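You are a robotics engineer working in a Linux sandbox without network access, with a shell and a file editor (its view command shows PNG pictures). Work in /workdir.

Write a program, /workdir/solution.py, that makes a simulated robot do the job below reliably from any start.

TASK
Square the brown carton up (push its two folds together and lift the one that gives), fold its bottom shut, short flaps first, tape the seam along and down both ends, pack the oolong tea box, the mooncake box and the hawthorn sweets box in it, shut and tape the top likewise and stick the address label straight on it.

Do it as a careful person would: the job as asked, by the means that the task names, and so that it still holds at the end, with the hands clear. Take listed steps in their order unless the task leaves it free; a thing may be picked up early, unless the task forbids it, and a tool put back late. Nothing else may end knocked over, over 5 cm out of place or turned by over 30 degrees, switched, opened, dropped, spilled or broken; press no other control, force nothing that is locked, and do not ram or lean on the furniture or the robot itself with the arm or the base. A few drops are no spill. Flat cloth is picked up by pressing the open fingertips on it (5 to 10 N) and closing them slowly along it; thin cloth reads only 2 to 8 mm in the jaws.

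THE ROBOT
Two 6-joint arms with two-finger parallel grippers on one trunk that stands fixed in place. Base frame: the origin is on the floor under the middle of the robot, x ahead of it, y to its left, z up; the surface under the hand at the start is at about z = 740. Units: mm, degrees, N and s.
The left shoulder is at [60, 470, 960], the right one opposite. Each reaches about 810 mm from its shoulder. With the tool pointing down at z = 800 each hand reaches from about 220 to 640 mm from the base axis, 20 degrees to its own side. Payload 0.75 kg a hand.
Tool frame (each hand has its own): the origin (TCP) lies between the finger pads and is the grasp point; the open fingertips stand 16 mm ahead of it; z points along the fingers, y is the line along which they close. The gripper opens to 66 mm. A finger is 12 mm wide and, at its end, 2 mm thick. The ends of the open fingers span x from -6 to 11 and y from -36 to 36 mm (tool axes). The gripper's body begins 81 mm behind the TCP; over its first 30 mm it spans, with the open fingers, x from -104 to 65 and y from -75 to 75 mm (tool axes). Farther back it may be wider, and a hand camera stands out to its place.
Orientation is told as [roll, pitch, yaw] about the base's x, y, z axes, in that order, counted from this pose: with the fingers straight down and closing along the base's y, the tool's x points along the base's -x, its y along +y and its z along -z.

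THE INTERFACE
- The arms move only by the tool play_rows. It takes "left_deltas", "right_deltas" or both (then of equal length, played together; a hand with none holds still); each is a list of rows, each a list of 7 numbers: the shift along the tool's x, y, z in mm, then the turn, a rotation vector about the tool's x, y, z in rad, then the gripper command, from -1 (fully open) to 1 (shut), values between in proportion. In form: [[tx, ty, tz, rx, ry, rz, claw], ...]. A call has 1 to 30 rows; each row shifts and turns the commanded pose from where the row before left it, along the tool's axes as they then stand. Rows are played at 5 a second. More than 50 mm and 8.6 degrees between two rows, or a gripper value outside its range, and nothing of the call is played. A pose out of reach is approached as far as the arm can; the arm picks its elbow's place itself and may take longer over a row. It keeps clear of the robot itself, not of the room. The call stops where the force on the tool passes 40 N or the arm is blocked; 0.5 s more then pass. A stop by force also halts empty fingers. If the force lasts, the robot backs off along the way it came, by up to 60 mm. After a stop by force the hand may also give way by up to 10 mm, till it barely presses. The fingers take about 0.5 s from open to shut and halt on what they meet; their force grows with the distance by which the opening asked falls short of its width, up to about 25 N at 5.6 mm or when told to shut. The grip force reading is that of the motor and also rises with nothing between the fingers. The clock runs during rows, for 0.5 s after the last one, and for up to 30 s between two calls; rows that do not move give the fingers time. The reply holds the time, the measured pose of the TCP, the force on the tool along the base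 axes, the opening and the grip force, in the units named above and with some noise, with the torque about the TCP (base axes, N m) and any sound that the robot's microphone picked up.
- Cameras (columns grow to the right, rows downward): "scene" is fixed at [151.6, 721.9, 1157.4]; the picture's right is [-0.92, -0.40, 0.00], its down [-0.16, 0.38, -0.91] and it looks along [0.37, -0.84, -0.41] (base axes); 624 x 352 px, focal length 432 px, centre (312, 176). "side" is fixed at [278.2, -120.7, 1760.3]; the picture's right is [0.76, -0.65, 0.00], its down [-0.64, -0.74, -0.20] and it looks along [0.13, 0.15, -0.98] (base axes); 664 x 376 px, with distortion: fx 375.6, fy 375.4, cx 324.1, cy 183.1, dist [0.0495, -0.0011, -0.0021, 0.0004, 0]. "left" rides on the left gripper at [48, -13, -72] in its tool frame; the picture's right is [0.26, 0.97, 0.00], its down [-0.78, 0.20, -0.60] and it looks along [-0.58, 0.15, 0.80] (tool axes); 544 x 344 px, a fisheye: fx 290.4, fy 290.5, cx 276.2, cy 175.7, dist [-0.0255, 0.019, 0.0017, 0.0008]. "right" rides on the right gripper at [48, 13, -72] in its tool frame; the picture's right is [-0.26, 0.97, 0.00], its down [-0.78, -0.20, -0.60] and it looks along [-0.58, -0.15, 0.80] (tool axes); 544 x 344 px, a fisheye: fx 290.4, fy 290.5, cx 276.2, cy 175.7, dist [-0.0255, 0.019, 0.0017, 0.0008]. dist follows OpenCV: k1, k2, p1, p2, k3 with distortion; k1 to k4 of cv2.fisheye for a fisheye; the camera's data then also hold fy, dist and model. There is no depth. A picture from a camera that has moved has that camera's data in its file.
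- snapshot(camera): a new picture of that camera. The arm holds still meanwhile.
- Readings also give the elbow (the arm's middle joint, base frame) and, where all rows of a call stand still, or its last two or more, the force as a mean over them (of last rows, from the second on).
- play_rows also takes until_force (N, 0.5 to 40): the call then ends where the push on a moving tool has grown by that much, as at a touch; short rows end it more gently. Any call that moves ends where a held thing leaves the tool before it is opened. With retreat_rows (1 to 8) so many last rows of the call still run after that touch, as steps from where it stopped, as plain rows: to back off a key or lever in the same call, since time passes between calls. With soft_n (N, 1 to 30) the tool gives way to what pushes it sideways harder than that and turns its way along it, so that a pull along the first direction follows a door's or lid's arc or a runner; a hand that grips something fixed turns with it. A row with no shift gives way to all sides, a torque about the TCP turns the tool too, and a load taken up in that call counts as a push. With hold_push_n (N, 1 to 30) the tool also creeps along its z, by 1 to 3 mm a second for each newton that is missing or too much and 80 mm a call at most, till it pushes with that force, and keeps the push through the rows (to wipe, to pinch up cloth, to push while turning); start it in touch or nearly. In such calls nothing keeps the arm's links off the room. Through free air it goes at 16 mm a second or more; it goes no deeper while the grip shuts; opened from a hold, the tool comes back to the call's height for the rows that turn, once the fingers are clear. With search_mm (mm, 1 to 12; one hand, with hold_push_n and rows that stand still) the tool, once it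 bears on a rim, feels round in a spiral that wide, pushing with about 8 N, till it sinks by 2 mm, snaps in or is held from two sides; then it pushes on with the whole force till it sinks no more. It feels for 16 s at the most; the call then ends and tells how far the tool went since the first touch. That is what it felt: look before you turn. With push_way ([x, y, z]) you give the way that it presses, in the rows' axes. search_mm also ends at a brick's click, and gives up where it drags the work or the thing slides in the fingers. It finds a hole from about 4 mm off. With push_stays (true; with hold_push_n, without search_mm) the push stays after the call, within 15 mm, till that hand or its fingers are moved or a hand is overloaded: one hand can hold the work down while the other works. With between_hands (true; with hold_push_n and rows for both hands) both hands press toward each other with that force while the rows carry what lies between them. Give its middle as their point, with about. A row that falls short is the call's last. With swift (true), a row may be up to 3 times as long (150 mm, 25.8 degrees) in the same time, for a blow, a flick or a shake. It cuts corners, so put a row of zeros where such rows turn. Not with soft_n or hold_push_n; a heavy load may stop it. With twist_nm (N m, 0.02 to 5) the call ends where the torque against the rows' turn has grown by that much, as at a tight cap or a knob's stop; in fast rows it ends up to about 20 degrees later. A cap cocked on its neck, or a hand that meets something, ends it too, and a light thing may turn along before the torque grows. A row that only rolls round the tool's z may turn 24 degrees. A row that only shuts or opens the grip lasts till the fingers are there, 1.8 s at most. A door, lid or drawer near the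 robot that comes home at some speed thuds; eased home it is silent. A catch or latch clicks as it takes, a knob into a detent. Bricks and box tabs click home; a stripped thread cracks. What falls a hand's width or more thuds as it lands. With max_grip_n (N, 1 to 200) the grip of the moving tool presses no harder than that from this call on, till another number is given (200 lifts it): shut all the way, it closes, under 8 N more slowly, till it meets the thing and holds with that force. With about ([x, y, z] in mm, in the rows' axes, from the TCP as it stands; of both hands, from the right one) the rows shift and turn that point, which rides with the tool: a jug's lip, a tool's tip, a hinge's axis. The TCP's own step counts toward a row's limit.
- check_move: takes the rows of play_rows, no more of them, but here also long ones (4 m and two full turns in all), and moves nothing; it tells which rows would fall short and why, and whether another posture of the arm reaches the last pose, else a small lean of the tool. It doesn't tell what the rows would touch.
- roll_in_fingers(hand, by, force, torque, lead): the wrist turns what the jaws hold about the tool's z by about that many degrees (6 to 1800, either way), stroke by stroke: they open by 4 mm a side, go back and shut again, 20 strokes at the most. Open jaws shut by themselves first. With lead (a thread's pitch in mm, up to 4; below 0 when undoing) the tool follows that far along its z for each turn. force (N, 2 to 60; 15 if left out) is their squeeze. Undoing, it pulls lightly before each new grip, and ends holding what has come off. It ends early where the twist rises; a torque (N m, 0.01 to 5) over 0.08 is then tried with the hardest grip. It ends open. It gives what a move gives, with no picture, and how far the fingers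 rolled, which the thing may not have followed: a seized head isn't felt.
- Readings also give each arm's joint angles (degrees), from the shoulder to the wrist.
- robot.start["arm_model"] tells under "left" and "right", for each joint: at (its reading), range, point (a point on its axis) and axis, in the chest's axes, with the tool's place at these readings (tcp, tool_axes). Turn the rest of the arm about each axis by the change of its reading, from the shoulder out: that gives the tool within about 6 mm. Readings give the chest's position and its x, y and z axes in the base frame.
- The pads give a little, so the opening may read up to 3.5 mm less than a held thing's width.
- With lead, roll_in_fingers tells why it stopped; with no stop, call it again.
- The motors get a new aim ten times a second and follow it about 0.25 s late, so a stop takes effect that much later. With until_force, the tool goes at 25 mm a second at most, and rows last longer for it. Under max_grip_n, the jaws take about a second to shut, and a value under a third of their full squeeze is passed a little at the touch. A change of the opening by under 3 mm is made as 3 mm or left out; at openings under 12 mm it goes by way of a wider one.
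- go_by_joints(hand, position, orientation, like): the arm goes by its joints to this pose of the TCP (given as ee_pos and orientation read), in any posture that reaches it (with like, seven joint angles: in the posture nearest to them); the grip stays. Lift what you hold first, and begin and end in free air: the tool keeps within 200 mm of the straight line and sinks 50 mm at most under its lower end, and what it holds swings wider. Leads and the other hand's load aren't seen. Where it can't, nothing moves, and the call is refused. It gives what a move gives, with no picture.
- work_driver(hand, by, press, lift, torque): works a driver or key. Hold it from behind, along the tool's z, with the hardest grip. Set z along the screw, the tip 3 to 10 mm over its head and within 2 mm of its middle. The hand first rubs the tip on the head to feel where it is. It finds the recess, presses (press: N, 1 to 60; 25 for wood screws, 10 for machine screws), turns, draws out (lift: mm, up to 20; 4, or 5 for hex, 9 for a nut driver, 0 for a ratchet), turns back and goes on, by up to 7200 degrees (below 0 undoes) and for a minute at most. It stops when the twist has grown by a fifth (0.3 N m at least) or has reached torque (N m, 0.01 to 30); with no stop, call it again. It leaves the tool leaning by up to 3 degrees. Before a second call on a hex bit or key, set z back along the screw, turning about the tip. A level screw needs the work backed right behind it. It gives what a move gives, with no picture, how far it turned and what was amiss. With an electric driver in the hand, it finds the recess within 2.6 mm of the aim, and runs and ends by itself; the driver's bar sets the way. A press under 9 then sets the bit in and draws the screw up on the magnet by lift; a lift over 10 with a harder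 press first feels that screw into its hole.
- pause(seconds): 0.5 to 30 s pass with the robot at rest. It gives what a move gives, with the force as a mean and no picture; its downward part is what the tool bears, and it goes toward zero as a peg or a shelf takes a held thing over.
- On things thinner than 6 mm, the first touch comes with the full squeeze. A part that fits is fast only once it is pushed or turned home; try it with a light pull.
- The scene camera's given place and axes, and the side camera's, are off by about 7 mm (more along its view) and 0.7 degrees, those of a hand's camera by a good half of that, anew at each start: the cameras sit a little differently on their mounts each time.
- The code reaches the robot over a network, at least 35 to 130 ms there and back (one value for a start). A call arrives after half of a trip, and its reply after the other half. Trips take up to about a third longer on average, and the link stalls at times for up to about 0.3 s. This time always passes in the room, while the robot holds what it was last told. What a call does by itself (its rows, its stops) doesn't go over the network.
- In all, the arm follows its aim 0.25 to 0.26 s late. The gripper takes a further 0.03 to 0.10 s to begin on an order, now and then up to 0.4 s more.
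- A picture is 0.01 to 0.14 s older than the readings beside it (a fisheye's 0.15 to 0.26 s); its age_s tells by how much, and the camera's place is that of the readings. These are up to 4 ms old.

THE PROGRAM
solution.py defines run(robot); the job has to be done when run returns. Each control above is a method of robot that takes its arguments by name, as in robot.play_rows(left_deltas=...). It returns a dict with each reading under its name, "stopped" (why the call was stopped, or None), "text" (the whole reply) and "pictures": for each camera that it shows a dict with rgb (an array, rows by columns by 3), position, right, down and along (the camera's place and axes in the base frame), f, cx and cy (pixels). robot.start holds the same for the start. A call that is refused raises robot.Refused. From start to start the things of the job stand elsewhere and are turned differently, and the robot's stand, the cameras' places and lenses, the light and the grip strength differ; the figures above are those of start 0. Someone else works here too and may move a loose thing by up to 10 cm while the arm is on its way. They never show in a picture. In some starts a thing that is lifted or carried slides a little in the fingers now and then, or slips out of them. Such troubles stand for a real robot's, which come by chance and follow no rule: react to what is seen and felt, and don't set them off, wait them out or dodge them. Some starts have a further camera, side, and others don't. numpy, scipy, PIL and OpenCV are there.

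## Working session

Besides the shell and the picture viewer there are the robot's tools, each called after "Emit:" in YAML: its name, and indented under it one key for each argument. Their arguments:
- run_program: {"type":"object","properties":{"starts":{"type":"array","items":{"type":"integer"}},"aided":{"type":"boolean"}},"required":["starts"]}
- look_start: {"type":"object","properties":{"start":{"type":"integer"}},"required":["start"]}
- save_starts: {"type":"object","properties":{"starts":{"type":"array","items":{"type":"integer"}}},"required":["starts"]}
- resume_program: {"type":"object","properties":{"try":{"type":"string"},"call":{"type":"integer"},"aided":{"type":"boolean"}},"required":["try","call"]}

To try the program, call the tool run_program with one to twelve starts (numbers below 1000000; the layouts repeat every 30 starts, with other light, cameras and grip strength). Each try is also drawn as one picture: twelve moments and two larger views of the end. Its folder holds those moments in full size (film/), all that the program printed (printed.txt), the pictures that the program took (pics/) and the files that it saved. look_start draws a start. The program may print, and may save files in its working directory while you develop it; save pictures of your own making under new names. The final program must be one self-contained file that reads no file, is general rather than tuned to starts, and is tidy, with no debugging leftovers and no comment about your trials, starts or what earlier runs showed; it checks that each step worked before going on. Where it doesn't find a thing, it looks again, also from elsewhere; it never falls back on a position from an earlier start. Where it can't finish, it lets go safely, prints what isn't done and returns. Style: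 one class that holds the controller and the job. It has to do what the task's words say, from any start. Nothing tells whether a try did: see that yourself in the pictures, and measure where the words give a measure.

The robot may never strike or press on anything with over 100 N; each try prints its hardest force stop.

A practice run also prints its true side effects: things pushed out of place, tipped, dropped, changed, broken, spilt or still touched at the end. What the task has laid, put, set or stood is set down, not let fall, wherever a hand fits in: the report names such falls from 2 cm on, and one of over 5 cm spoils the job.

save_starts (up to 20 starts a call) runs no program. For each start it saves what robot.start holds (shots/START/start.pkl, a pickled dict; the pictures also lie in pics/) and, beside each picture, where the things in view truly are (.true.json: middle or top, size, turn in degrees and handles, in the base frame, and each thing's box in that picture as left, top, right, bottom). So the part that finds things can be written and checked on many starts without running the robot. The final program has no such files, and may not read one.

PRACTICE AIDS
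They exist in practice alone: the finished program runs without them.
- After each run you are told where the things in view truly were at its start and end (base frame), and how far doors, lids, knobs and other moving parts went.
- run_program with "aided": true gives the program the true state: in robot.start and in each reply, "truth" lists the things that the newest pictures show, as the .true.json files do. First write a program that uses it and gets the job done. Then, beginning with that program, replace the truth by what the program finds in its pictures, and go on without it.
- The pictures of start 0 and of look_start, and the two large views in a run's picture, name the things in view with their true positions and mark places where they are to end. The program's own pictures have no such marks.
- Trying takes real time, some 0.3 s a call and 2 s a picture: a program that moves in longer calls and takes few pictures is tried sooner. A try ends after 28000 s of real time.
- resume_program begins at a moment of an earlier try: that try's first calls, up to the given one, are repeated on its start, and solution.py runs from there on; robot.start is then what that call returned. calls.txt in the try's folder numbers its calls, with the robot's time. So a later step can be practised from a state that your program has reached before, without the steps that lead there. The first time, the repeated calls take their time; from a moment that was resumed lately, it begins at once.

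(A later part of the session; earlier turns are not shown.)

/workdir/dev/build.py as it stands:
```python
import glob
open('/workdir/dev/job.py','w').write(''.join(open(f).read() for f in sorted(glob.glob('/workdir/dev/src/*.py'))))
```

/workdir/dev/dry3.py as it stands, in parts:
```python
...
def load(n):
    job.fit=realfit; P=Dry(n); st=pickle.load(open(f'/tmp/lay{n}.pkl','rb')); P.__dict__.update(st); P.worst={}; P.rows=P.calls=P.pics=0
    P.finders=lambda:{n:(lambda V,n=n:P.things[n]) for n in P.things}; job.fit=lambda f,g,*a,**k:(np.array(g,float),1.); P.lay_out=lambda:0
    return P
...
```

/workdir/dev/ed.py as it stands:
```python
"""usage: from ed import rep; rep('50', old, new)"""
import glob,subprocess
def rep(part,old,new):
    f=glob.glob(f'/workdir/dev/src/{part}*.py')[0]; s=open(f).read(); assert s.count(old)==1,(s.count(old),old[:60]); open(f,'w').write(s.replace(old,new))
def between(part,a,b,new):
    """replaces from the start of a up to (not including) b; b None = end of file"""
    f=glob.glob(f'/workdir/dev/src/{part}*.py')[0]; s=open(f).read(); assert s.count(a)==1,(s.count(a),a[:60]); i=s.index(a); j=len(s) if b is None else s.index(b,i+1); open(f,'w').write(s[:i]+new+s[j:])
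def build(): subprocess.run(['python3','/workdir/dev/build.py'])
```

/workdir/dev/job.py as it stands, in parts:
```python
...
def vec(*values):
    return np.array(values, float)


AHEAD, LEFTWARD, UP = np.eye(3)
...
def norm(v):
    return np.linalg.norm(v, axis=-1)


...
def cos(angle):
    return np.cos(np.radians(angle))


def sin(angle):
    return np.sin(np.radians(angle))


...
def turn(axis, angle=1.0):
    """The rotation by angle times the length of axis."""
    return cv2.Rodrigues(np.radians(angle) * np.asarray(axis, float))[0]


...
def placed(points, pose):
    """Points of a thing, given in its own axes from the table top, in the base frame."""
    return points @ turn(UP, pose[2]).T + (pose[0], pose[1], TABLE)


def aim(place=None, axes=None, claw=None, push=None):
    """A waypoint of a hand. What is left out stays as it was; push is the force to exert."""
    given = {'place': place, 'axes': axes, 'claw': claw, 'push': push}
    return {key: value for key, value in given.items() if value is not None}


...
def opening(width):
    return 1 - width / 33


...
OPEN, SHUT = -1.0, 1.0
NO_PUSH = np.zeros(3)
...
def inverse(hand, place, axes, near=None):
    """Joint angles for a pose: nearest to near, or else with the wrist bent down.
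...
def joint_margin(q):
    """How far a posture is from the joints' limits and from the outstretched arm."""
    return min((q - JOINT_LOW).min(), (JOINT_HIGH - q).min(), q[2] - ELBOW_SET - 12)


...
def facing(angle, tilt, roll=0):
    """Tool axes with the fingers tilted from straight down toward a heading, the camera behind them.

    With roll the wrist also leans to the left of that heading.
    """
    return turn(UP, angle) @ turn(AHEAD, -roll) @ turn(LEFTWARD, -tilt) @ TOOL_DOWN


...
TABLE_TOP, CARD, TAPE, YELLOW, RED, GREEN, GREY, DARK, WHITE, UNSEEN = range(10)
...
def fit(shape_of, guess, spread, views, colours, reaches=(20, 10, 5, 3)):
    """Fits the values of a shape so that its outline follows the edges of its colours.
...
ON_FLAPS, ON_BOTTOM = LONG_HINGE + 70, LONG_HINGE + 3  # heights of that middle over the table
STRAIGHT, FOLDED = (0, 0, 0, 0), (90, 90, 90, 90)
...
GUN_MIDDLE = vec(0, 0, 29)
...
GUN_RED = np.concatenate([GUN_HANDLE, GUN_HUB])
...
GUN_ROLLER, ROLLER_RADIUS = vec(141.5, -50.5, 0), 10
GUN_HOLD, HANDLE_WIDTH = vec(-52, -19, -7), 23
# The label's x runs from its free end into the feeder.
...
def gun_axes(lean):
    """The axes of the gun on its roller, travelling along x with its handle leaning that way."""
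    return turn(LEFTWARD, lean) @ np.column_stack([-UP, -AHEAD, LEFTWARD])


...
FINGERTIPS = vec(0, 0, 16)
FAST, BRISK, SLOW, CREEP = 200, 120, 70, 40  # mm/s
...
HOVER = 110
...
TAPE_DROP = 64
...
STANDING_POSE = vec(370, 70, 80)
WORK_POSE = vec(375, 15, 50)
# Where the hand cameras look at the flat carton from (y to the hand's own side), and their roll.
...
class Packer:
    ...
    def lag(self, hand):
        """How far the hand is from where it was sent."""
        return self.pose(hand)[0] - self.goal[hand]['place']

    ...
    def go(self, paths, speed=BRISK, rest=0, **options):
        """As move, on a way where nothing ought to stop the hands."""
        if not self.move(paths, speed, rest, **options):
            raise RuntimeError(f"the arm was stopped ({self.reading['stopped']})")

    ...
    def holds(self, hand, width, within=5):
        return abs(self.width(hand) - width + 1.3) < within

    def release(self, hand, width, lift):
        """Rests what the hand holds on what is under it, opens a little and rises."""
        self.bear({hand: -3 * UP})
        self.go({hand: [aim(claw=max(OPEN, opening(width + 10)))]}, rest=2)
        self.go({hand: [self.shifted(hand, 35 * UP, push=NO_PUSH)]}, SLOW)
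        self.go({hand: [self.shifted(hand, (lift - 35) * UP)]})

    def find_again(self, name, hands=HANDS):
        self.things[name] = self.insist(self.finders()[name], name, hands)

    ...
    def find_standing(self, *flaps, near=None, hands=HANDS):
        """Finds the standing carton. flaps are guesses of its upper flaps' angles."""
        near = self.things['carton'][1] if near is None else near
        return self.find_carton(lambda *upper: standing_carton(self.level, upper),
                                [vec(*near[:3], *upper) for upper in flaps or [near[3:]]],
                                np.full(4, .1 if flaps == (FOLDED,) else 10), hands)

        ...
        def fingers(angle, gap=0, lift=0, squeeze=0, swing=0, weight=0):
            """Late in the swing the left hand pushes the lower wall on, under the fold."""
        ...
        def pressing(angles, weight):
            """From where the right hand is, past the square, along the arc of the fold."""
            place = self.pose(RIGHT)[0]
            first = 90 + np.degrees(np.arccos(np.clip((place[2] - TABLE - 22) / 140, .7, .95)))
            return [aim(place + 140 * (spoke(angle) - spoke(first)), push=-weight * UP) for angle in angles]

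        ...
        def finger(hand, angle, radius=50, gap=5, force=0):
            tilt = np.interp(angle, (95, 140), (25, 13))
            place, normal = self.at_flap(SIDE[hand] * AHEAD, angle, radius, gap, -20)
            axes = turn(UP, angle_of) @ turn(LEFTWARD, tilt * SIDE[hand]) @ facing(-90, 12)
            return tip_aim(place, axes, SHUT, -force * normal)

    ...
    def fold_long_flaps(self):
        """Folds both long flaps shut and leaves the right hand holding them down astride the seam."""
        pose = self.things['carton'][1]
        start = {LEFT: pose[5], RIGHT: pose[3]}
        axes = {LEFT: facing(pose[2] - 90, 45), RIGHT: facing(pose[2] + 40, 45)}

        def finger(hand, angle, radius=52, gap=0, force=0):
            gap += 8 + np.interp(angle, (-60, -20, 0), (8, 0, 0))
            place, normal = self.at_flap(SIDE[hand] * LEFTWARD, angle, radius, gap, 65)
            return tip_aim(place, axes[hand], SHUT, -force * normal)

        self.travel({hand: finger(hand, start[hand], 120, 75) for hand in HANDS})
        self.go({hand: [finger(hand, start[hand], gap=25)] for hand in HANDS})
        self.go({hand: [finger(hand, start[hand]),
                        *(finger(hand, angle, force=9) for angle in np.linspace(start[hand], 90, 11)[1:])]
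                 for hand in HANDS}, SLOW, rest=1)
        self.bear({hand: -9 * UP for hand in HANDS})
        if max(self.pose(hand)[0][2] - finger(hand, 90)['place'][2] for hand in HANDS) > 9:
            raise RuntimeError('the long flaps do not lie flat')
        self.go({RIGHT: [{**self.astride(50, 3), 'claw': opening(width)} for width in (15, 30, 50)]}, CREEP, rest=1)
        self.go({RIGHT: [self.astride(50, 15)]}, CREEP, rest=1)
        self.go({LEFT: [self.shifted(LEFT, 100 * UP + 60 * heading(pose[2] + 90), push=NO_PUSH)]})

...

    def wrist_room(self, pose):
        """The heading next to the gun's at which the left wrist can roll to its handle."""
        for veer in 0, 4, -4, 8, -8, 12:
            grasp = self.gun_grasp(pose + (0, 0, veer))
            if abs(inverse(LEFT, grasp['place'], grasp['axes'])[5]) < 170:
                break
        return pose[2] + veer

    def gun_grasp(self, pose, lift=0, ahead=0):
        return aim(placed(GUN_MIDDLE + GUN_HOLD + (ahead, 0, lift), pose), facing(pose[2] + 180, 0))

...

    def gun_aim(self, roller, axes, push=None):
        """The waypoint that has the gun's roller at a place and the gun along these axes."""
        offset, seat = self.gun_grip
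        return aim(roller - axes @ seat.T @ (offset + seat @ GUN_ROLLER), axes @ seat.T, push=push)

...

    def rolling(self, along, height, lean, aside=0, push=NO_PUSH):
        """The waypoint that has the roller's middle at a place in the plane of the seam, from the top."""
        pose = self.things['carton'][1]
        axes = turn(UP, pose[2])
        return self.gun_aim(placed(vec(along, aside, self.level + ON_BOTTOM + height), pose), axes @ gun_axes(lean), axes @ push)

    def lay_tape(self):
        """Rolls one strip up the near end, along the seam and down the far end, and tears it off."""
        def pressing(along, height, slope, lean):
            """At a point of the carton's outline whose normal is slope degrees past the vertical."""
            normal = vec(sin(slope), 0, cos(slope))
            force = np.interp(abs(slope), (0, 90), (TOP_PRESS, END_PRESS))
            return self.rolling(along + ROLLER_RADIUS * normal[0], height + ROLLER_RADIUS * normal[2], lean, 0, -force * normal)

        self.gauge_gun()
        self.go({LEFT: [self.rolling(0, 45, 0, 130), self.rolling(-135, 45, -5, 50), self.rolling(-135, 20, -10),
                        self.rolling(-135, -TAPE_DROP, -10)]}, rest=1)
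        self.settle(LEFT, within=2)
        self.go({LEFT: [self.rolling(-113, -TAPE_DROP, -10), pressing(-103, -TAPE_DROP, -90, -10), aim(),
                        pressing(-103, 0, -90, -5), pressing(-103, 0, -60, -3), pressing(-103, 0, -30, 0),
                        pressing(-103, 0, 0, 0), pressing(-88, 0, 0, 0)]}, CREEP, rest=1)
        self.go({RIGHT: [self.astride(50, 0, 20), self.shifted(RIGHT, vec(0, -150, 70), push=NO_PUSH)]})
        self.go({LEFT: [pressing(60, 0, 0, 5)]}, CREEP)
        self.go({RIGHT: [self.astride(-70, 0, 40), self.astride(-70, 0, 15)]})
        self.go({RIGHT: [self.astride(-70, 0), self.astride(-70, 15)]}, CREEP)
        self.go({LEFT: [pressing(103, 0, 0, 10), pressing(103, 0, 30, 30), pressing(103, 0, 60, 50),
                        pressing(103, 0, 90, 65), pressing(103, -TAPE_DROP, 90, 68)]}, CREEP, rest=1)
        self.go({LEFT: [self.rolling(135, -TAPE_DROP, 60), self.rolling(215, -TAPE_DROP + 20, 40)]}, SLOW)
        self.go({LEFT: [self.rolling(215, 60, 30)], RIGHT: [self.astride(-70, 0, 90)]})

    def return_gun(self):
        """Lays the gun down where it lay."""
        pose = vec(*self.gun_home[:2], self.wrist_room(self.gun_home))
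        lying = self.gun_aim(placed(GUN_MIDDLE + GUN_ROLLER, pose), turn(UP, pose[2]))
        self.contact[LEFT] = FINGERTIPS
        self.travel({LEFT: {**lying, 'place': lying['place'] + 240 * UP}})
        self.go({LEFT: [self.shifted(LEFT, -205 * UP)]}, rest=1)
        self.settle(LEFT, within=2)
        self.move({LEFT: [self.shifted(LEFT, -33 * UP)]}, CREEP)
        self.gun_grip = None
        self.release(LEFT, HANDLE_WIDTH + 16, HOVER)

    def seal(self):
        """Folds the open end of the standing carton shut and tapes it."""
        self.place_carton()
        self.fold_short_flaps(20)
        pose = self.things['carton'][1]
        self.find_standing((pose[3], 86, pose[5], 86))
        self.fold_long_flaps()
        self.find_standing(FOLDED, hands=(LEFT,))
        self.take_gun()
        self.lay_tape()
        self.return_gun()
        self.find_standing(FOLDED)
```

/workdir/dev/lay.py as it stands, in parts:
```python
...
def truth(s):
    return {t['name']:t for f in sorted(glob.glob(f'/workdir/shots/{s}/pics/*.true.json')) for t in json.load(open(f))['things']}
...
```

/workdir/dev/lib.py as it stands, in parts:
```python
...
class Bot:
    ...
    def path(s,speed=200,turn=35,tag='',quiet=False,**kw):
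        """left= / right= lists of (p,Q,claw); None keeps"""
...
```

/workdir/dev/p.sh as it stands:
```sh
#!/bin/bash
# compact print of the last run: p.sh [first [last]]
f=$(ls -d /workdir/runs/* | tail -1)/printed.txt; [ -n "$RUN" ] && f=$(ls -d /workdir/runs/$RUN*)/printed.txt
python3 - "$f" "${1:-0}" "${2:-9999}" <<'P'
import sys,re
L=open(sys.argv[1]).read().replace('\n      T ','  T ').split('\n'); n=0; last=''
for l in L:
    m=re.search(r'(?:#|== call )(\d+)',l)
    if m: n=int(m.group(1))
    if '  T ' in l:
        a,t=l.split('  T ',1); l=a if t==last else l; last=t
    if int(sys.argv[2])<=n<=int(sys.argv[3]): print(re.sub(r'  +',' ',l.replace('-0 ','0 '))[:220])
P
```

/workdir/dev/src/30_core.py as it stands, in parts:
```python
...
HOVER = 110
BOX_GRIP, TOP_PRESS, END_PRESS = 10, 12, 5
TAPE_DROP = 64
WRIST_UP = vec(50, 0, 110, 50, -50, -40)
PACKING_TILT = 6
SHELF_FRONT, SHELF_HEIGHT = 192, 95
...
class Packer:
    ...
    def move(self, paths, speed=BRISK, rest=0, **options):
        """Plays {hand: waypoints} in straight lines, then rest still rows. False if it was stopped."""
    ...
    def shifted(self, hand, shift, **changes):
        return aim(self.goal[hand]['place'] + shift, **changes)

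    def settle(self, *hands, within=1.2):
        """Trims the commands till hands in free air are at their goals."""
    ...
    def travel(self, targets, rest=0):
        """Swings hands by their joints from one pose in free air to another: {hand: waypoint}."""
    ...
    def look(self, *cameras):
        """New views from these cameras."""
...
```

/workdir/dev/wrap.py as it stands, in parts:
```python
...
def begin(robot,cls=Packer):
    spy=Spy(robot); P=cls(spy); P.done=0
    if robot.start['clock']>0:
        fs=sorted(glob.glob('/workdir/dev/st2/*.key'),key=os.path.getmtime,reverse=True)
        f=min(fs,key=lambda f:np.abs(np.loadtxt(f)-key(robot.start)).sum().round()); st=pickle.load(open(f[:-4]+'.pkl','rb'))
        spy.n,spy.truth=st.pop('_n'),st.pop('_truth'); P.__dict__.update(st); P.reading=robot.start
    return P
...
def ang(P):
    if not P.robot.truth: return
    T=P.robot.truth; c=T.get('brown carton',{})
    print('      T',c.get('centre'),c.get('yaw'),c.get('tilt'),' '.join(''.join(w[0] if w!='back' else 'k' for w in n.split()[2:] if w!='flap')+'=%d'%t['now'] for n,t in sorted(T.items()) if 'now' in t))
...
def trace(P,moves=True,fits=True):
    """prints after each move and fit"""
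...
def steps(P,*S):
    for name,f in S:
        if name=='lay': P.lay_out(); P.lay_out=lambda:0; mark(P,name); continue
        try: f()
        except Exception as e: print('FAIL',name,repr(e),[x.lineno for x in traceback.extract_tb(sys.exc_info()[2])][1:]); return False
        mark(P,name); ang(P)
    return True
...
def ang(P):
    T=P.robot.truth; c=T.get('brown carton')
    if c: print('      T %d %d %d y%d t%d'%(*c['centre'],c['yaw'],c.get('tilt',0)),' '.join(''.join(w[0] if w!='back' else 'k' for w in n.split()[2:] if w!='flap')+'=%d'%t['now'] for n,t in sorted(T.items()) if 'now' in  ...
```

Emit:
resume_program:
  try: "053_start7"
  call: 168
  aided: true

```text
start 7: the program ran to its end; ended at 290 s after 19 calls; force stops 0; side effects: parcel back bottom is still touched; parcel front bottom is still touched; pc gun is still touched; picture: runs/055_start7/film.png
truly, at the start (base frame, mm): brown carton middle [420.0, 109.0, 742.0], turned -88.0 degrees; oolong tea box middle [336.0, -268.0, 760.0], turned 60.0 degrees; brown carton inside top [375.0, 107.0, 813.0], turned -88.0 degrees; mooncake box middle [459.0, -354.0, 758.0], turned 76.0 degrees; hawthorn sweets box middle [320.0, -436.0, 756.0], turned -87.0 degrees; address label middle [651.0, -282.0, 815.0], turned -79.0 degrees; brown carton left bottom flap middle [336.0, 135.0, 748.0], turned to 0.0 degrees (shut 90.0, open 0.0); brown carton front bottom flap middle [334.0, 105.0, 742.0], turned to 0.0 degrees (shut 90.0, open 0.0); brown carton left wall middle [419.0, 139.0, 748.0], turned to 2.0 degrees (shut 90.0, open 0.0); brown carton back bottom flap middle [339.0, -35.0, 751.0], turned to 0.0 degrees (shut 90.0, open 0.0); brown carton back wall middle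 [426.0, -31.0, 751.0], turned to 178.0 degrees (shut 90.0, open 0.0); brown carton right bottom flap middle [345.0, -65.0, 744.0], turned to -0.0 degrees (shut 90.0, open 0.0); brown carton left top flap middle [501.0, 142.0, 748.0], turned to 0.0 degrees (shut 90.0, open 0.0); brown carton front top flap middle [506.0, 112.0, 742.0], turned to 0.0 degrees (shut 90.0, open 0.0); brown carton right wall middle [427.0, -62.0, 744.0], turned to 2.0 degrees (shut 90.0, open 0.0); brown carton back top flap middle [512.0, -28.0, 751.0], turned to 0.0 degrees (shut 90.0, open 0.0)
truly, at the end (base frame, mm): brown carton middle [307.0, 68.0, 861.0], turned -129.0 degrees; oolong tea box middle [294.0, -269.0, 760.0], turned 119.0 degrees; brown carton inside top [362.0, 22.0, 906.0], turned -129.0 degrees; mooncake box middle [459.0, -354.0, 758.0], turned 76.0 degrees; hawthorn sweets box middle [320.0, -436.0, 756.0], turned -87.0 degrees; address label middle [651.0, -282.0, 815.0], turned -79.0 degrees; brown carton left bottom flap middle [403.0, 73.0, 908.0], turned to 90.1 degrees (shut 90.0, open 0.0); brown carton back bottom flap middle [389.0, -3.0, 912.0], turned to 89.5 degrees (shut 90.0, open 0.0); brown carton front bottom flap middle [334.0, 45.0, 912.0], turned to 90.3 degrees (shut 90.0, open 0.0); red tape gun middle [437.0, 357.0, 982.0], turned 12.0 degrees; brown carton left wall middle [426.0, 100.0, 861.0], turned to 88.7 degrees (shut 90.0, open 0.0); brown carton back wall middle [416.0, -25.0, 861.0], turned to 91.3 degrees (shut 90.0, open 0.0); brown carton right bottom flap middle [320.0, -31.0, 908.0], turned to 90.1 degrees (shut 90.0, open 0.0); brown carton left top flap middle [426.0, 100.0, 779.0], turned to -0.0 degrees (shut 90.0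, open 0.0); brown carton right wall middle [297.0, -58.0, 861.0], turned to 88.7 degrees (shut 90.0, open 0.0); brown carton back top flap middle [418.0, -27.0, 775.0], turned to -2.8 degrees (shut 90.0, open 0.0)
truly, parts that move: brown carton left bottom flap turns from 90 (shut) to 0 (open) degrees: 0 at the start, 0 to 90.2 on the way, 90.1 at the end; brown carton front bottom flap turns from 90 (shut) to 0 (open) degrees: 0 at the start, 0 to 90.3 on the way, 90.3 at the end; brown carton left wall turns from 90 (shut) to 0 (open) degrees: 2 at the start, 2 to 88.7 on the way, 88.7 at the end; brown carton back bottom flap turns from 90 (shut) to 0 (open) degrees: 0 at the start, 0 to 89.5 on the way, 89.5 at the end; brown carton back wall turns from 90 (shut) to 0 (open) degrees: 178 at the start, 91.3 to 178 on the way, 91.3 at the end; brown carton right bottom flap turns from 90 (shut) to 0 (open) degrees: -0 at the start, -0 to 90.2 on the way, 90.1 at the end; brown carton left top flap turns from 90 (shut) to 0 (open) degrees: 0 at the start, 0 to 0 on the way, -0 at the end; brown carton front top flap turns from 90 (shut) to 0 (open) degrees: 0 at the start, 0 to 6.2 on the way, 6 at the end
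    fit find_carton [363.8  17.   49.3  90.   90.   90.   90. ] 0.79
== call 173 t=269 look
      T 308 68 861 y-129 t90 kb=89 kt=-3 fb=90 ft=6 lb=90 lw=88 rb=90
    fit find_gun [436.6 355.8  12.6] 0.67
  #178 take_gun:1309 l 390 326 891 lag -0 0 -1 F 0 -0 2 w 49.9
      T 307 68 861 y-129 t90 kb=89 kt=-3 fb=90 ft=6 lb=90 lw=88 rb=90
      T red tape gun [436.0, 356.0, 769.0] yaw=12.0 tilt=0 foot_top_z=[740.0, 798.0]
    fit take_gun [438.4 355.5  11.7] 0.85
  #180 take_gun:1315 l 389 329 806 lag -2 2 -1 F 1 -1 2 w 49.9
      T 307 68 861 y-129 t90 kb=89 kt=-2 fb=90 ft=6 lb=90 lw=88 rb=90
      T red tape gun [436.0, 356.0, 769.0] yaw=12.0 tilt=0 foot_top_z=[740.0, 798.0]
  #181 take_gun:1316 l 391 326 807 lag 0 -0 0 F -4 2 0 w 49.9
      T 307 68 861 y-129 t90 kb=89 kt=-2 fb=90 ft=6 lb=90 lw=88 rb=90
      T red tape gun [436.0, 356.0, 769.0] yaw=12.0 tilt=0 foot_top_z=[740.0, 798.0]
  #182 take_gun:1317 l 392 324 763 lag 1 -3 1 F 0 1 3 w 49.9
      T 307 68 861 y-129 t90 kb=89 kt=-2 fb=90 ft=6 lb=90 lw=88 rb=90
      T red tape gun [436.0, 356.0, 769.0] yaw=12.0 tilt=0 foot_top_z=[740.0, 798.0]
  #183 take_gun:1318 l 392 326 762 lag 1 -0 0 F 4 -2 -4 w 49.9
      T 307 68 861 y-129 t90 kb=89 kt=-2 fb=90 ft=6 lb=90 lw=88 rb=90
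      T red tape gun [436.0, 356.0, 769.0] yaw=12.0 tilt=0 foot_top_z=[740.0, 798.0]
  #184 take_gun:1319 l 392 326 762 lag 0 0 0 F 3 -2 -0 w 21.8
      T 307 68 861 y-129 t90 kb=89 kt=-2 fb=90 ft=6 lb=90 lw=88 rb=90
      T red tape gun [436.0, 356.0, 769.0] yaw=12.0 tilt=0 foot_top_z=[740.0, 798.0]
  #185 take_gun:1320 l 392 326 995 lag 1 -0 -7 F 0 -1 -8 w 21.8
      T 307 68 861 y-129 t90 kb=89 kt=-2 fb=90 ft=6 lb=90 lw=88 rb=90
      T red tape gun [437.0, 357.0, 981.0] yaw=13.0 tilt=23 foot_top_z=[893.0, 1069.0]
== call 186 t=290 gun
      T 307 68 861 y-129 t90 kb=89 kt=-2 fb=90 ft=6 lb=90 lw=88 rb=90
FAIL tape Refused('it found no way there; nothing moved') [1367, 1335, 648, 12, 67, 53]
```

View /workdir/runs/055_start7/film.png

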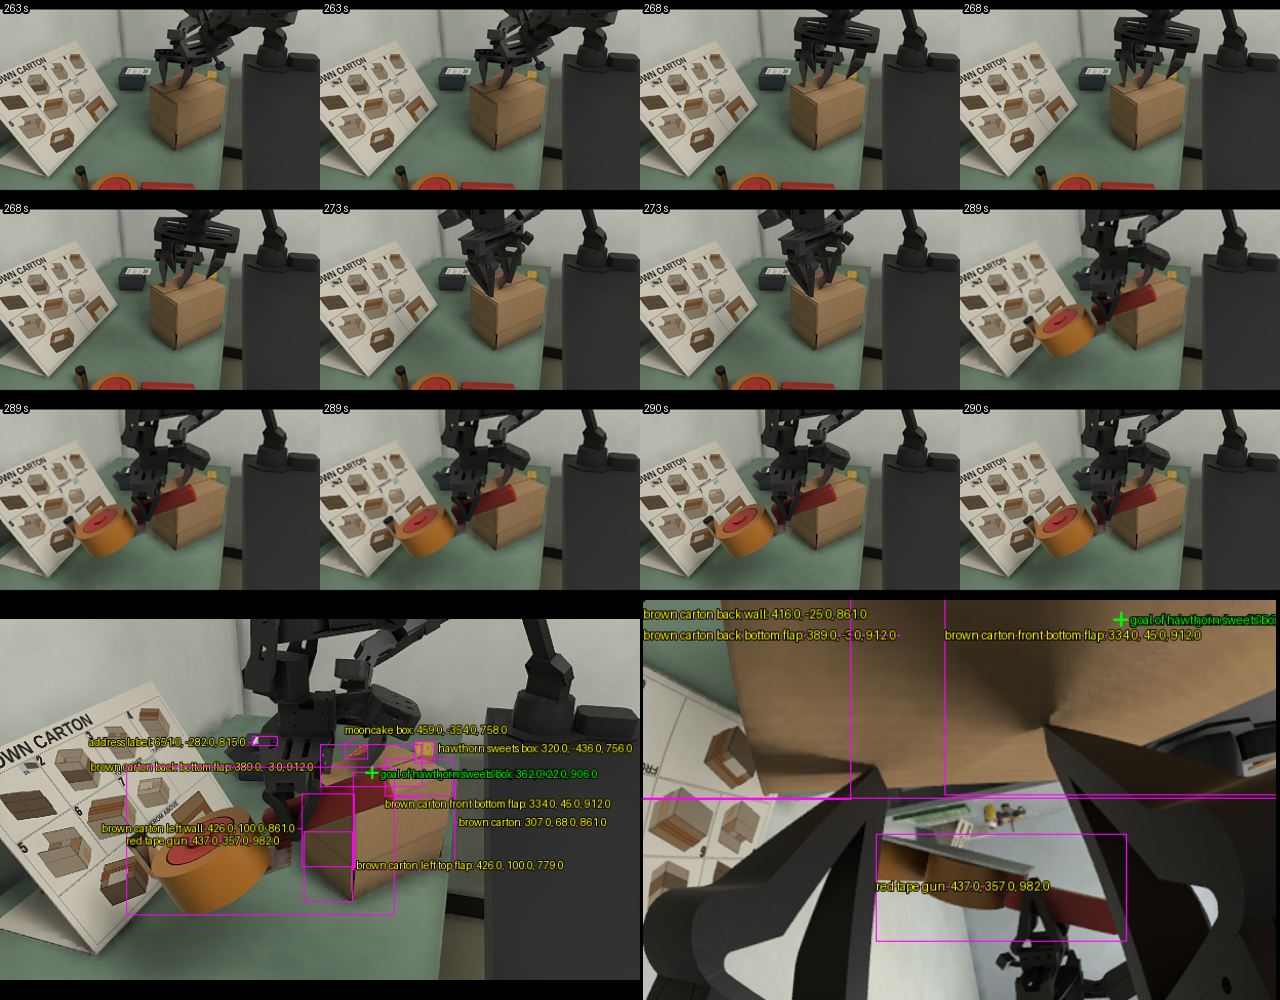

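```bash
cd /workdir; cat > /tmp/e.py <<'E'
import sys; sys.path.insert(0,'/workdir/dev')
from ed import *
rep('20',"GUN_HOLD, HANDLE_WIDTH = vec(-52, -19, -7), 23","""GUN_HOLD, GUN_PIVOT, HANDLE_WIDTH = vec(-50, -19, -7), vec(-50, -19, 0), 23
GUN_TILT, GUN_DROOP = 5, 34  # of the fingers on the lying gun, and of the gun till the hand braces it""")
rep('30',"WRIST_UP = vec(50, 0, 110, 50, -50, -40)\n","")
between('60','    def wrist_room','    def gun_aim','''    def gun_grasp(self, pose, droop=0, lift=0):
        """The waypoint on the handle of the gun that lies at a pose, or that droops onto its roller there."""
        reach = GUN_ROLLER[0] - GUN_HOLD[0]
        place = GUN_MIDDLE + GUN_HOLD + vec(reach * (1 - cos(droop)), 0, reach * sin(droop) + lift)
        return aim(placed(place, pose), facing(pose[2], GUN_TILT))

    def seat_gun(self, values):
        """The gun's place and axes in the tool frame, when shifted and turned by values in the fingers."""
        taken = facing(0, GUN_TILT).T
        seat = taken @ turn(LEFTWARD, GUN_DROOP) @ turn(values[3:])
        return taken @ (GUN_PIVOT - GUN_HOLD) + seat @ (values[:3] - GUN_PIVOT), seat

    def take_gun(self):
        """Takes the gun by its handle with the left hand.

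        The grip is light at first, so that the gun swings down till its handle bears against the hand.
        """
        for _ in range(5):
            self.find_again('gun', (LEFT,))
            pose = self.things['gun'][1]
            self.travel({LEFT: {**self.gun_grasp(pose, 0, 130), 'claw': opening(46)}}, rest=2)
            seen, support = fit(lambda v: placed(GUN_RED + GUN_MIDDLE, v), pose, (5, 10, 4), self.look(LEFT), (RED,))
            if support < .5 or norm(seen - pose) > 15:
                continue
            self.gun_home = seen if self.gun_home is None else self.gun_home
            self.go({LEFT: [self.gun_grasp(seen, 0, 45)]}, rest=1)
            self.settle(LEFT)
            if self.move({LEFT: [self.gun_grasp(seen)]}, CREEP, rest=1) and self.lag(LEFT)[2] < 6:
                self.settle(LEFT)
                self.move({LEFT: [aim(claw=SHUT)]}, rest=5, max_grip_n=10)
                self.move({LEFT: [{**self.gun_grasp(seen, droop), 'push': 3 * UP} for droop in (12, 24, 36, 48)]}, SLOW)
                self.move({LEFT: [aim(push=GUN_WEIGHT * UP)]}, rest=2, max_grip_n=200)
                if self.holds(LEFT, HANDLE_WIDTH, 7) and self.move({LEFT: [self.gun_grasp(seen, 48, 160)]}):
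                    self.gun_grip = self.seat_gun(np.zeros(6))
                    return
            self.move({LEFT: [aim(claw=opening(46), push=NO_PUSH), aim(), self.shifted(LEFT, HOVER * UP)]}, SLOW)
        raise RuntimeError('the tape gun cannot be taken')

''')
rep('30',"BOX_GRIP, TOP_PRESS, END_PRESS = 10, 12, 5","BOX_GRIP, GUN_WEIGHT, TOP_PRESS, END_PRESS = 10, 5, 12, 5")
between('60','    def gun_aim','    def rolling','''    def gun_aim(self, roller, axes, push=NO_PUSH):
        """The waypoint that has the gun's roller at a place and the gun along these axes."""
        offset, seat = self.gun_grip
        return aim(roller - axes @ seat.T @ (offset + seat @ GUN_ROLLER), axes @ seat.T, push=push)

    def gauge_gun(self):
        """Shows the gun to the other cameras and measures how it sits in the hand."""
        self.travel({LEFT: self.gun_aim(vec(400, 215, 950), turn(UP, 75) @ gun_axes(0))}, rest=2)
        place, axes = self.pose(LEFT)

        def shape_of(values):
            offset, seat = self.seat_gun(values)
            return place + (offset + GUN_RED @ seat.T) @ axes.T

        views = self.look(RIGHT, *self.fixed_cameras)
        values, support = fit(shape_of, np.zeros(6), (4, 1, 3, 1, 6, 1), views, (RED,))
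        self.gun_grip = self.seat_gun(values)
        self.contact[LEFT] = self.gun_grip[0] + self.gun_grip[1] @ GUN_ROLLER
        return support > .4

''')
between('60','    def return_gun','    def seal','''    def return_gun(self):
        """Lays the gun down where it lay, roller first."""
        self.contact[LEFT], self.gun_grip = FINGERTIPS, None
        self.travel({LEFT: {**self.gun_grasp(self.gun_home, 48, 160), 'push': GUN_WEIGHT * UP}})
        self.go({LEFT: [self.gun_grasp(self.gun_home, 48, 15)]}, rest=1)
        self.settle(LEFT, within=2)
        self.move({LEFT: [{**self.gun_grasp(self.gun_home, droop), 'push': NO_PUSH} for droop in (36, 24, 12, 1)]}, SLOW)
        self.release(LEFT, HANDLE_WIDTH + 13, HOVER)

''')
build()
E
python3 /tmp/e.py; python3 dev/dry3.py 7 | sed -n 6,12p
```

```text
7 long t=134 calls 42 pics 16 arms 4 <fold_long_flaps (60, 62)> joint 8 q6 15 room 99
7 gun t=150 calls 50 pics 20 arms 78 joint 33 q6 30 room 37
FAIL tape the left hand does not reach [ 447.   91. 1115.] [1373]
```

```bash
cd /workdir; cat > /tmp/a.py <<'E'
import sys; sys.path.insert(0,'/workdir/dev')
from dry3 import *
P=load(7); P.gun_grip=P.seat_gun(np.zeros(6))
for W in ((375,15,50),(360,30,45),(365,25,60)):
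  for level in (ON_FLAPS,ON_BOTTOM):
    P.level=level; P.things['carton']=(None,vec(*W)); print(W,level)
    for a in [(0,45,0,130),(-135,45,-5,50),(-135,20,-10),(-135,-64,-10),(-113,0,-5),(-88,10,0),(0,10,0),(60,10,5),(103,10,10),(108,9,30),(112,5,50),(113,0,65),(113,-64,68),(135,-64,60),(215,-44,40),(215,60,30)][::1 if W[2]==50 else 3]:
        g=P.rolling(*a); q=inverse(LEFT,g['place'],g['axes']); print('  ',a,g['place'].round(),q.round(),round(joint_margin(q)))
E
python3 /tmp/a.py | head -64
```

```text
(375, 15, 50) 121
   (0, 45, 0, 130) [ 260.   71. 1148.] [  75.   -9.   98.  -35.   52. -133.] 42
   (-135, 45, -5, 50) [ 224.  -97. 1144.] [  85.   26.   52.  -39.   69. -134.] 29
   (-135, 20, -10) [ 252. -141. 1114.] [  84.   43.   28.  -40.   75. -143.] 5
   (-135, -64, -10) [ 252. -141. 1030.] [  84.   38.   53.  -45.   60. -128.] 30
   (-113, 0, -5) [ 276. -112. 1099.] [  80.   30.   54.  -38.   61. -135.] 31
   (-88, 10, 0) [ 303.  -80. 1113.] [  75.   22.   64.  -33.   54. -135.] 40
   (0, 10, 0) [ 359.  -13. 1113.] [  65.   12.   78.  -28.   45. -144.] 31
   (60, 10, 5) [ 408.   46. 1115.] [  53.    7.   85.  -12.   38. -158.] 17
   (103, 10, 10) [ 447.   91. 1115.] [  43.    5.   88.    7.   36. -176.] -1
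   (108, 9, 30) [ 492.  145. 1102.] [ 27.   7.  90.  47.  42. 157.] 18
   (112, 5, 50) [ 531.  192. 1065.] [ 14.  16.  91.  72.  54. 143.] 32
   (113, 0, 65) [ 553.  218. 1023.] [  8.  25.  91.  85.  64. 139.] 36
   (113, -64, 68) [556. 222. 950.] [  7.  33.  93.  91.  66. 128.] 37
   (135, -64, 60) [561. 227. 972.] [  8.  29.  92.  85.  62. 129.] 41
   (215, -44, 40) [ 580.  250. 1035.] [  7.  22.  84.  66.  56. 136.] 39
   (215, 60, 30) [ 560.  227. 1153.] [ 13.  15.  70.  47.  60. 156.] 19
(375, 15, 50) 54
   (0, 45, 0, 130) [ 260.   71. 1081.] [  75.   -8.  110.  -42.   42. -122.] 53
   (-135, 45, -5, 50) [ 224.  -97. 1077.] [  85.   24.   67.  -44.   59. -123.] 44
   (-135, 20, -10) [ 252. -141. 1047.] [  84.   38.   50.  -44.   62. -131.] 27
   (-135, -64, -10) [ 252. -141.  963.] [  84.   40.   63.  -51.   52. -118.] 30
   (-113, 0, -5) [ 276. -112. 1032.] [  80.   30.   67.  -44.   51. -124.] 40
   (-88, 10, 0) [ 303.  -80. 1046.] [  75.   22.   76.  -40.   44. -125.] 48
   (0, 10, 0) [ 359.  -13. 1046.] [  65.   14.   89.  -35.   34. -133.] 42
   (60, 10, 5) [ 408.   46. 1048.] [  53.    9.   96.  -17.   26. -153.] 22
   (103, 10, 10) [ 447.   91. 1048.] [  43.    7.   98.   10.   24. -180.] -5
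   (108, 9, 30) [ 492.  145. 1035.] [ 27.  10.  99.  60.  34. 141.] 34
   (112, 5, 50) [531. 192. 998.] [ 14.  21.  97.  81.  52. 129.] 46
   (113, 0, 65) [553. 218. 956.] [  8.  32.  94.  90.  63. 127.] 38
   (113, -64, 68) [556. 222. 883.] [  7.  42.  93.  95.  66. 119.] 28
   (135, -64, 60) [561. 227. 905.] [  8.  37.  94.  90.  61. 119.] 33
   (215, -44, 40) [580. 250. 968.] [  7.  27.  90.  73.  53. 124.] 43
   (215, 60, 30) [ 560.  227. 1086.] [ 13.  15.  83.  54.  52. 144.] 31
(360, 30, 45) 121
   (0, 45, 0, 130) [ 250.   96. 1148.] [  73.  -16.  104.  -30.   48. -141.] 34
   (-135, -64, -10) [ 224. -115. 1030.] [  86.   28.   70.  -47.   53. -125.] 42
   (0, 10, 0) [ 342.    4. 1113.] [  64.    7.   85.  -23.   41. -150.] 25
   (108, 9, 30) [ 488.  149. 1102.] [ 25.   8.  89.  51.  47. 150.] 25
   (113, -64, 68) [559. 220. 950.] [  7.  36.  88.  87.  70. 131.] 34
   (215, 60, 30) [ 563.  225. 1153.] [ 12.  18.  65.  49.  66. 153.] 22
(360, 30, 45) 54
   (0, 45, 0, 130) [ 250.   96. 1081.] [  73.  -15.  116.  -37.   37. -130.] 45
   (-135, -64, -10) [ 224. -115.  963.] [  86.   31.   77.  -55.   46. -113.] 39
   (0, 10, 0) [ 342.    4. 1046.] [  64.    9.   96.  -31.   30. -140.] 35
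   (108, 9, 30) [ 488.  149. 1035.] [ 25.  11.  98.  61.  40. 136.] 39
   (113, -64, 68) [559. 220. 883.] [  7.  44.  88.  90.  70. 122.] 26
   (215, 60, 30) [ 563.  225. 1086.] [ 12.  18.  78.  55.  58. 142.] 33
(365, 25, 60) 121
   (0, 45, 0, 130) [ 242.   60. 1148.] [  82.   -5.   93.  -44.   63. -118.] 57
   (-135, -64, -10) [ 271. -150. 1030.] [  83.   50.   31.  -46.   74. -129.] 7
   (0, 10, 0) [ 354.   -5. 1113.] [  68.   13.   76.  -37.   52. -129.] 46
   (108, 9, 30) [ 457.  173. 1102.] [ 29.  -4. 103.  39.  31. 169.] 6
   (113, -64, 68) [508. 260. 950.] [  5.  22. 115. 101.  61. 116.] 48
   (215, 60, 30) [ 511.  266. 1153.] [ 12.  -1.  91.  45.  50. 159.] 16
(365, 25, 60) 54
   (0, 45, 0, 130) [ 242.   60. 1081.] [  82.   -4.  104.  -49.   54. -107.] 68
   (-135, -64, -10) [ 271. -150.  963.] [  83.   49.   46.  -50.   65. -118.] 21
   (0, 10, 0) [ 354.   -5. 1046.] [  68.   15.   87.  -45.   43. -118.] 55
   (108, 9, 30) [ 457.  173. 1035.] [ 29.   0. 113.  58.  23. 148.] 27
   (113, -64, 68) [508. 260. 883.] [  5.  32. 115. 106.  64. 105.] 38
   (215, 60, 30) [ 511.  266. 1086.] [ 12.   0. 102.  54.  42. 146.] 29
```

```bash
cd /workdir; cat > /tmp/a.py <<'E'
import sys; sys.path.insert(0,'/workdir/dev')
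from dry3 import *
P=load(7)
def seat(s):
    taken=facing(180,0).T; st=taken@turn(LEFTWARD,s); return taken@(GUN_PIVOT-GUN_HOLD)-st@GUN_PIVOT,st
for W in ((375,15,50),(365,45,45)):
 for s in (58,40):
  for level in (ON_FLAPS,ON_BOTTOM):
    P.gun_grip=seat(s); P.level=level; P.things['carton']=(None,vec(*W)); print(W,s,level,end=': ')
    for a in [(-135,45,0,50),(-135,20,-5),(-135,-64,-5),(-113,0,0),(-88,10,0),(0,10,0),(103,10,10),(108,9,30),(113,0,60),(113,-64,60),(215,-44,40),(215,60,30)]:
        g=P.rolling(*a); q=inverse(LEFT,g['place'],g['axes']); print('%d/%d'%(joint_margin(q),q[4]),end=' ')
    print()
E
python3 /tmp/a.py
```

```text
(375, 15, 50) 58 121: -12/99 -12/96 0/84 -8/91 4/85 29/73 42/66 45/68 38/80 34/76 37/78 13/90 
(375, 15, 50) 58 54: 26/75 -12/91 22/68 25/69 29/68 45/60 55/53 52/58 33/76 27/73 35/71 35/77 
(375, 15, 50) 40 121: 34/64 15/69 36/55 35/56 39/55 53/46 63/37 62/42 47/61 42/60 47/57 45/61 
(375, 15, 50) 40 54: 49/54 33/57 34/47 43/46 47/44 55/35 62/25 59/35 41/60 34/60 42/53 54/53 
(365, 45, 45) 58 121: 29/81 6/88 34/68 29/73 32/73 43/67 47/66 44/74 33/88 30/83 27/86 -2/100 
(365, 45, 45) 58 54: 46/67 30/71 39/57 45/60 47/60 55/54 58/54 51/64 29/83 24/80 30/78 28/84 
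(365, 45, 45) 40 121: 51/57 40/58 48/46 52/48 54/47 64/40 67/38 61/49 44/68 38/67 43/64 40/68 
(365, 45, 45) 40 54: 60/47 48/49 44/39 53/38 56/37 62/29 65/26 59/42 38/67 31/65 39/60 51/60 
```

```bash
cd /workdir; cat > /tmp/e.py <<'E'
import sys; sys.path.insert(0,'/workdir/dev')
from ed import *
rep('20',"GUN_TILT, GUN_DROOP = 5, 34  # of the fingers on the lying gun, and of the gun till the hand braces it","GUN_DROOP = 46  # by which it is let swing down in the fingers")
rep('30',"WORK_POSE = vec(375, 15, 50)","WORK_POSE = vec(370, 32, 46)")
between('60','    def gun_grasp','    def gun_aim','''    def gun_grasp(self, pose, droop=0, lift=0):
        """The waypoint on the handle of the gun that lies at a pose, or that droops onto its roller there."""
        reach = GUN_ROLLER[0] - GUN_HOLD[0]
        shift = vec(reach * (1 - cos(droop)) + 29 * sin(droop), 0, reach * sin(droop) - 29 * (1 - cos(droop)) + lift)
        place = placed(GUN_MIDDLE + GUN_HOLD + shift, pose)
        roll = inverse(LEFT, place, facing(pose[2] + 180, 0))[5]
        return aim(place, facing(pose[2] + 180 + np.clip(roll, -171, 171) - roll, 0))

    def seat_gun(self, values):
        """The gun's place and axes in the tool frame, when shifted and turned by values in the fingers."""
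        taken = facing(180, 0).T
        seat = taken @ turn(LEFTWARD, GUN_DROOP) @ turn(values[3:])
        return taken @ (GUN_PIVOT - GUN_HOLD) + seat @ (values[:3] - GUN_PIVOT), seat

    def take_gun(self):
        """Takes the gun by its handle with the left hand.

        The grip is light till the handle has risen, so that the gun comes to hang more in line with the fingers.
        """
        for _ in range(5):
            self.find_again('gun', (LEFT,))
            pose = self.things['gun'][1]
            self.travel({LEFT: {**self.gun_grasp(pose, 0, 130), 'claw': opening(46)}}, rest=2)
            seen, support = fit(lambda v: placed(GUN_RED + GUN_MIDDLE, v), pose, (5, 10, 4), self.look(LEFT), (RED,))
            if support < .5 or norm(seen - pose) > 15:
                continue
            self.gun_home = seen if self.gun_home is None else self.gun_home
            self.go({LEFT: [self.gun_grasp(seen, 0, 45)]}, rest=1)
            self.settle(LEFT)
            if self.move({LEFT: [self.gun_grasp(seen)]}, CREEP, rest=1) and self.lag(LEFT)[2] < 6:
                self.settle(LEFT)
                self.move({LEFT: [aim(claw=SHUT)]}, rest=5, max_grip_n=12)
                self.move({LEFT: [{**self.gun_grasp(seen, droop), 'push': 3 * UP}
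                                  for droop in np.linspace(0, GUN_DROOP, 5)[1:]]}, SLOW, rest=1)
                self.move({LEFT: [aim()]}, rest=3, max_grip_n=200)
                lifted = self.shifted(LEFT, 190 * UP - 60 * AHEAD, push=GUN_WEIGHT * UP)
                if self.holds(LEFT, HANDLE_WIDTH, 7) and self.move({LEFT: [lifted]}):
                    self.gun_grip = self.seat_gun(np.zeros(6))
                    return
            self.move({LEFT: [aim(claw=opening(46), push=NO_PUSH), aim(), self.shifted(LEFT, HOVER * UP)]}, SLOW)
        raise RuntimeError('the tape gun cannot be taken')

''')
between('60','    def return_gun','    def seal','''    def return_gun(self):
        """Lays the gun down where it lay, roller first."""
        self.contact[LEFT], self.gun_grip = FINGERTIPS, None
        hanging = self.gun_grasp(self.gun_home, GUN_DROOP, 35)
        self.travel({LEFT: {**hanging, 'place': hanging['place'] + 155 * UP - 60 * AHEAD, 'push': GUN_WEIGHT * UP}})
        self.go({LEFT: [hanging]}, rest=1)
        self.settle(LEFT, within=2)
        self.move({LEFT: [self.gun_grasp(self.gun_home, GUN_DROOP)]}, CREEP)
        self.move({LEFT: [{**self.gun_grasp(self.gun_home, droop), 'push': UP}
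                          for droop in np.linspace(GUN_DROOP, 1, 5)]}, SLOW, max_grip_n=12)
        self.release(LEFT, HANDLE_WIDTH + 13, HOVER)

''')
rep('60','''[self.rolling(0, 45, 0, 130), self.rolling(-135, 45, -5, 50), self.rolling(-135, 20, -10),
                        self.rolling(-135, -TAPE_DROP, -10)]''','''[self.rolling(0, 35, 0, 130), self.rolling(-130, 25, 0, 70), self.rolling(-130, 0, -3, 30),
                        self.rolling(-130, -TAPE_DROP, -5)]''')
rep('60','''[self.rolling(-113, -TAPE_DROP, -10), pressing(-103, -TAPE_DROP, -90, -10), aim(),
                        pressing(-103, 0, -90, -5), pressing(-103, 0, -60, -3),''','''[self.rolling(-113, -TAPE_DROP, -5), pressing(-103, -TAPE_DROP, -90, -5), aim(),
                        pressing(-103, 0, -90, -3), pressing(-103, 0, -60, 0),''')
rep('60','self.rolling(215, 60, 30)','self.rolling(200, 30, 30)')
rep('50','finger(hand, start[hand], 120, 75)','finger(hand, start[hand], 105, 60)')
build()
E
python3 /tmp/e.py; python3 dev/dry3.py 7 | sed -n 3,16p; sed -i 's/^GUN_DROOP = 46/GUN_DROOP = 58/' dev/job.py;  python3 dev/dry3.py 7 | grep -i tape; python3 dev/build.py
```

```text
7 place t=82 calls 29 pics 12 arms 143 joint 29 q6 69 room 99
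7 short t=115 calls 34 pics 12 arms 21 joint 19 q6 53 room 99
7 look t=120 calls 35 pics 16 arms 48 joint 37 q6 67 room 99
7 long t=133 calls 42 pics 16 arms 4 <fold_long_flaps (60, 62)> joint 24 q6 11 room 99
7 gun t=154 calls 50 pics 20 arms 79 joint 23 q6 35 room 37
7 tape t=196 calls 61 pics 23 arms 5 <lay_tape (114, 39)> joint 30 q6 30 room 84
7 return t=213 calls 69 pics 23 arms 245 joint 23 q6 36 room -49 <release.bear ('l', 0, array([381., 336., 749.]))>
7 look t=217 calls 70 pics 27 arms 282 joint 36 q6 43 room 99
7 turn t=256 calls 86 pics 35 arms 193 joint 8 q6 16 room 2 <turn_over.stand_up ('l', 21, array([185., 104., 837.]))>
7 place t=271 calls 94 pics 39 arms 159 joint 42 q6 65 room 99
7 spread t=289 calls 99 pics 43 arms 42 joint 33 q6 29 room 99
7 seal t=434 calls 142 pics 61 arms 4 <seal.fold_long_flaps (60, 62)> joint 11 q6 4 <seal.fold_long_flaps l> room -49 <release.bear ('l', 0, array([381., 336., 749.]))>
7 tape t=196 calls 61 pics 23 arms 5 <lay_tape (114, 39)> joint 17 q6 30 room 84
```

```bash
cd /workdir; cat >> dev/wrap.py <<'E'
def gun(P):
    t=P.robot.truth.get('red tape gun')
    if t: print('      T gun %d %d %d y%d t%d'%(*t['centre'],t['yaw'],t.get('tilt',0)),end='')
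    if P.gun_grip is not None:
        p,Q=P.pose(LEFT); m=p+Q@P.gun_grip[0]; r=p+Q@(P.gun_grip[0]+P.gun_grip[1]@GUN_ROLLER); c=P.things['carton'][1]
        print(' model-true',(m-t['centre']).round(),'roller',((r-placed(UP*(P.level+ON_BOTTOM),c))@turn(UP,c[2])).round(),end='')
    print()
E
cat > solution.py <<'E'
import sys; sys.path.insert(0,'/workdir/dev')
from wrap import *
def run(robot):
    P=begin(robot); trace(P,('take_gun','lay_tape','return_gun','release')); P.extra=lambda:(ang(P),gun(P))
    steps(P,('look',lambda:P.find_standing(FOLDED,hands=(LEFT,))),('gun',P.take_gun),('tape',P.lay_tape),('return',P.return_gun),('look',lambda:P.find_standing(FOLDED)))
    print('\n'*60)
E
python3 - <<'E'
s=open('/workdir/dev/p.sh').read()
s=s.replace("    if int(sys","    if l.strip() and int(sys").replace("""        a,t=l.split('  T ',1); l=a if t==last else l; last=t""","""        a,*ts=l.split('  T '); l=' T '.join([a]+[t for t in ts if t not in last]); last=ts""").replace("last=''","last=[]").replace('[:220]','[:260]')
open('/workdir/dev/p.sh','w').write(s)
E
```

```text
(no output)
```

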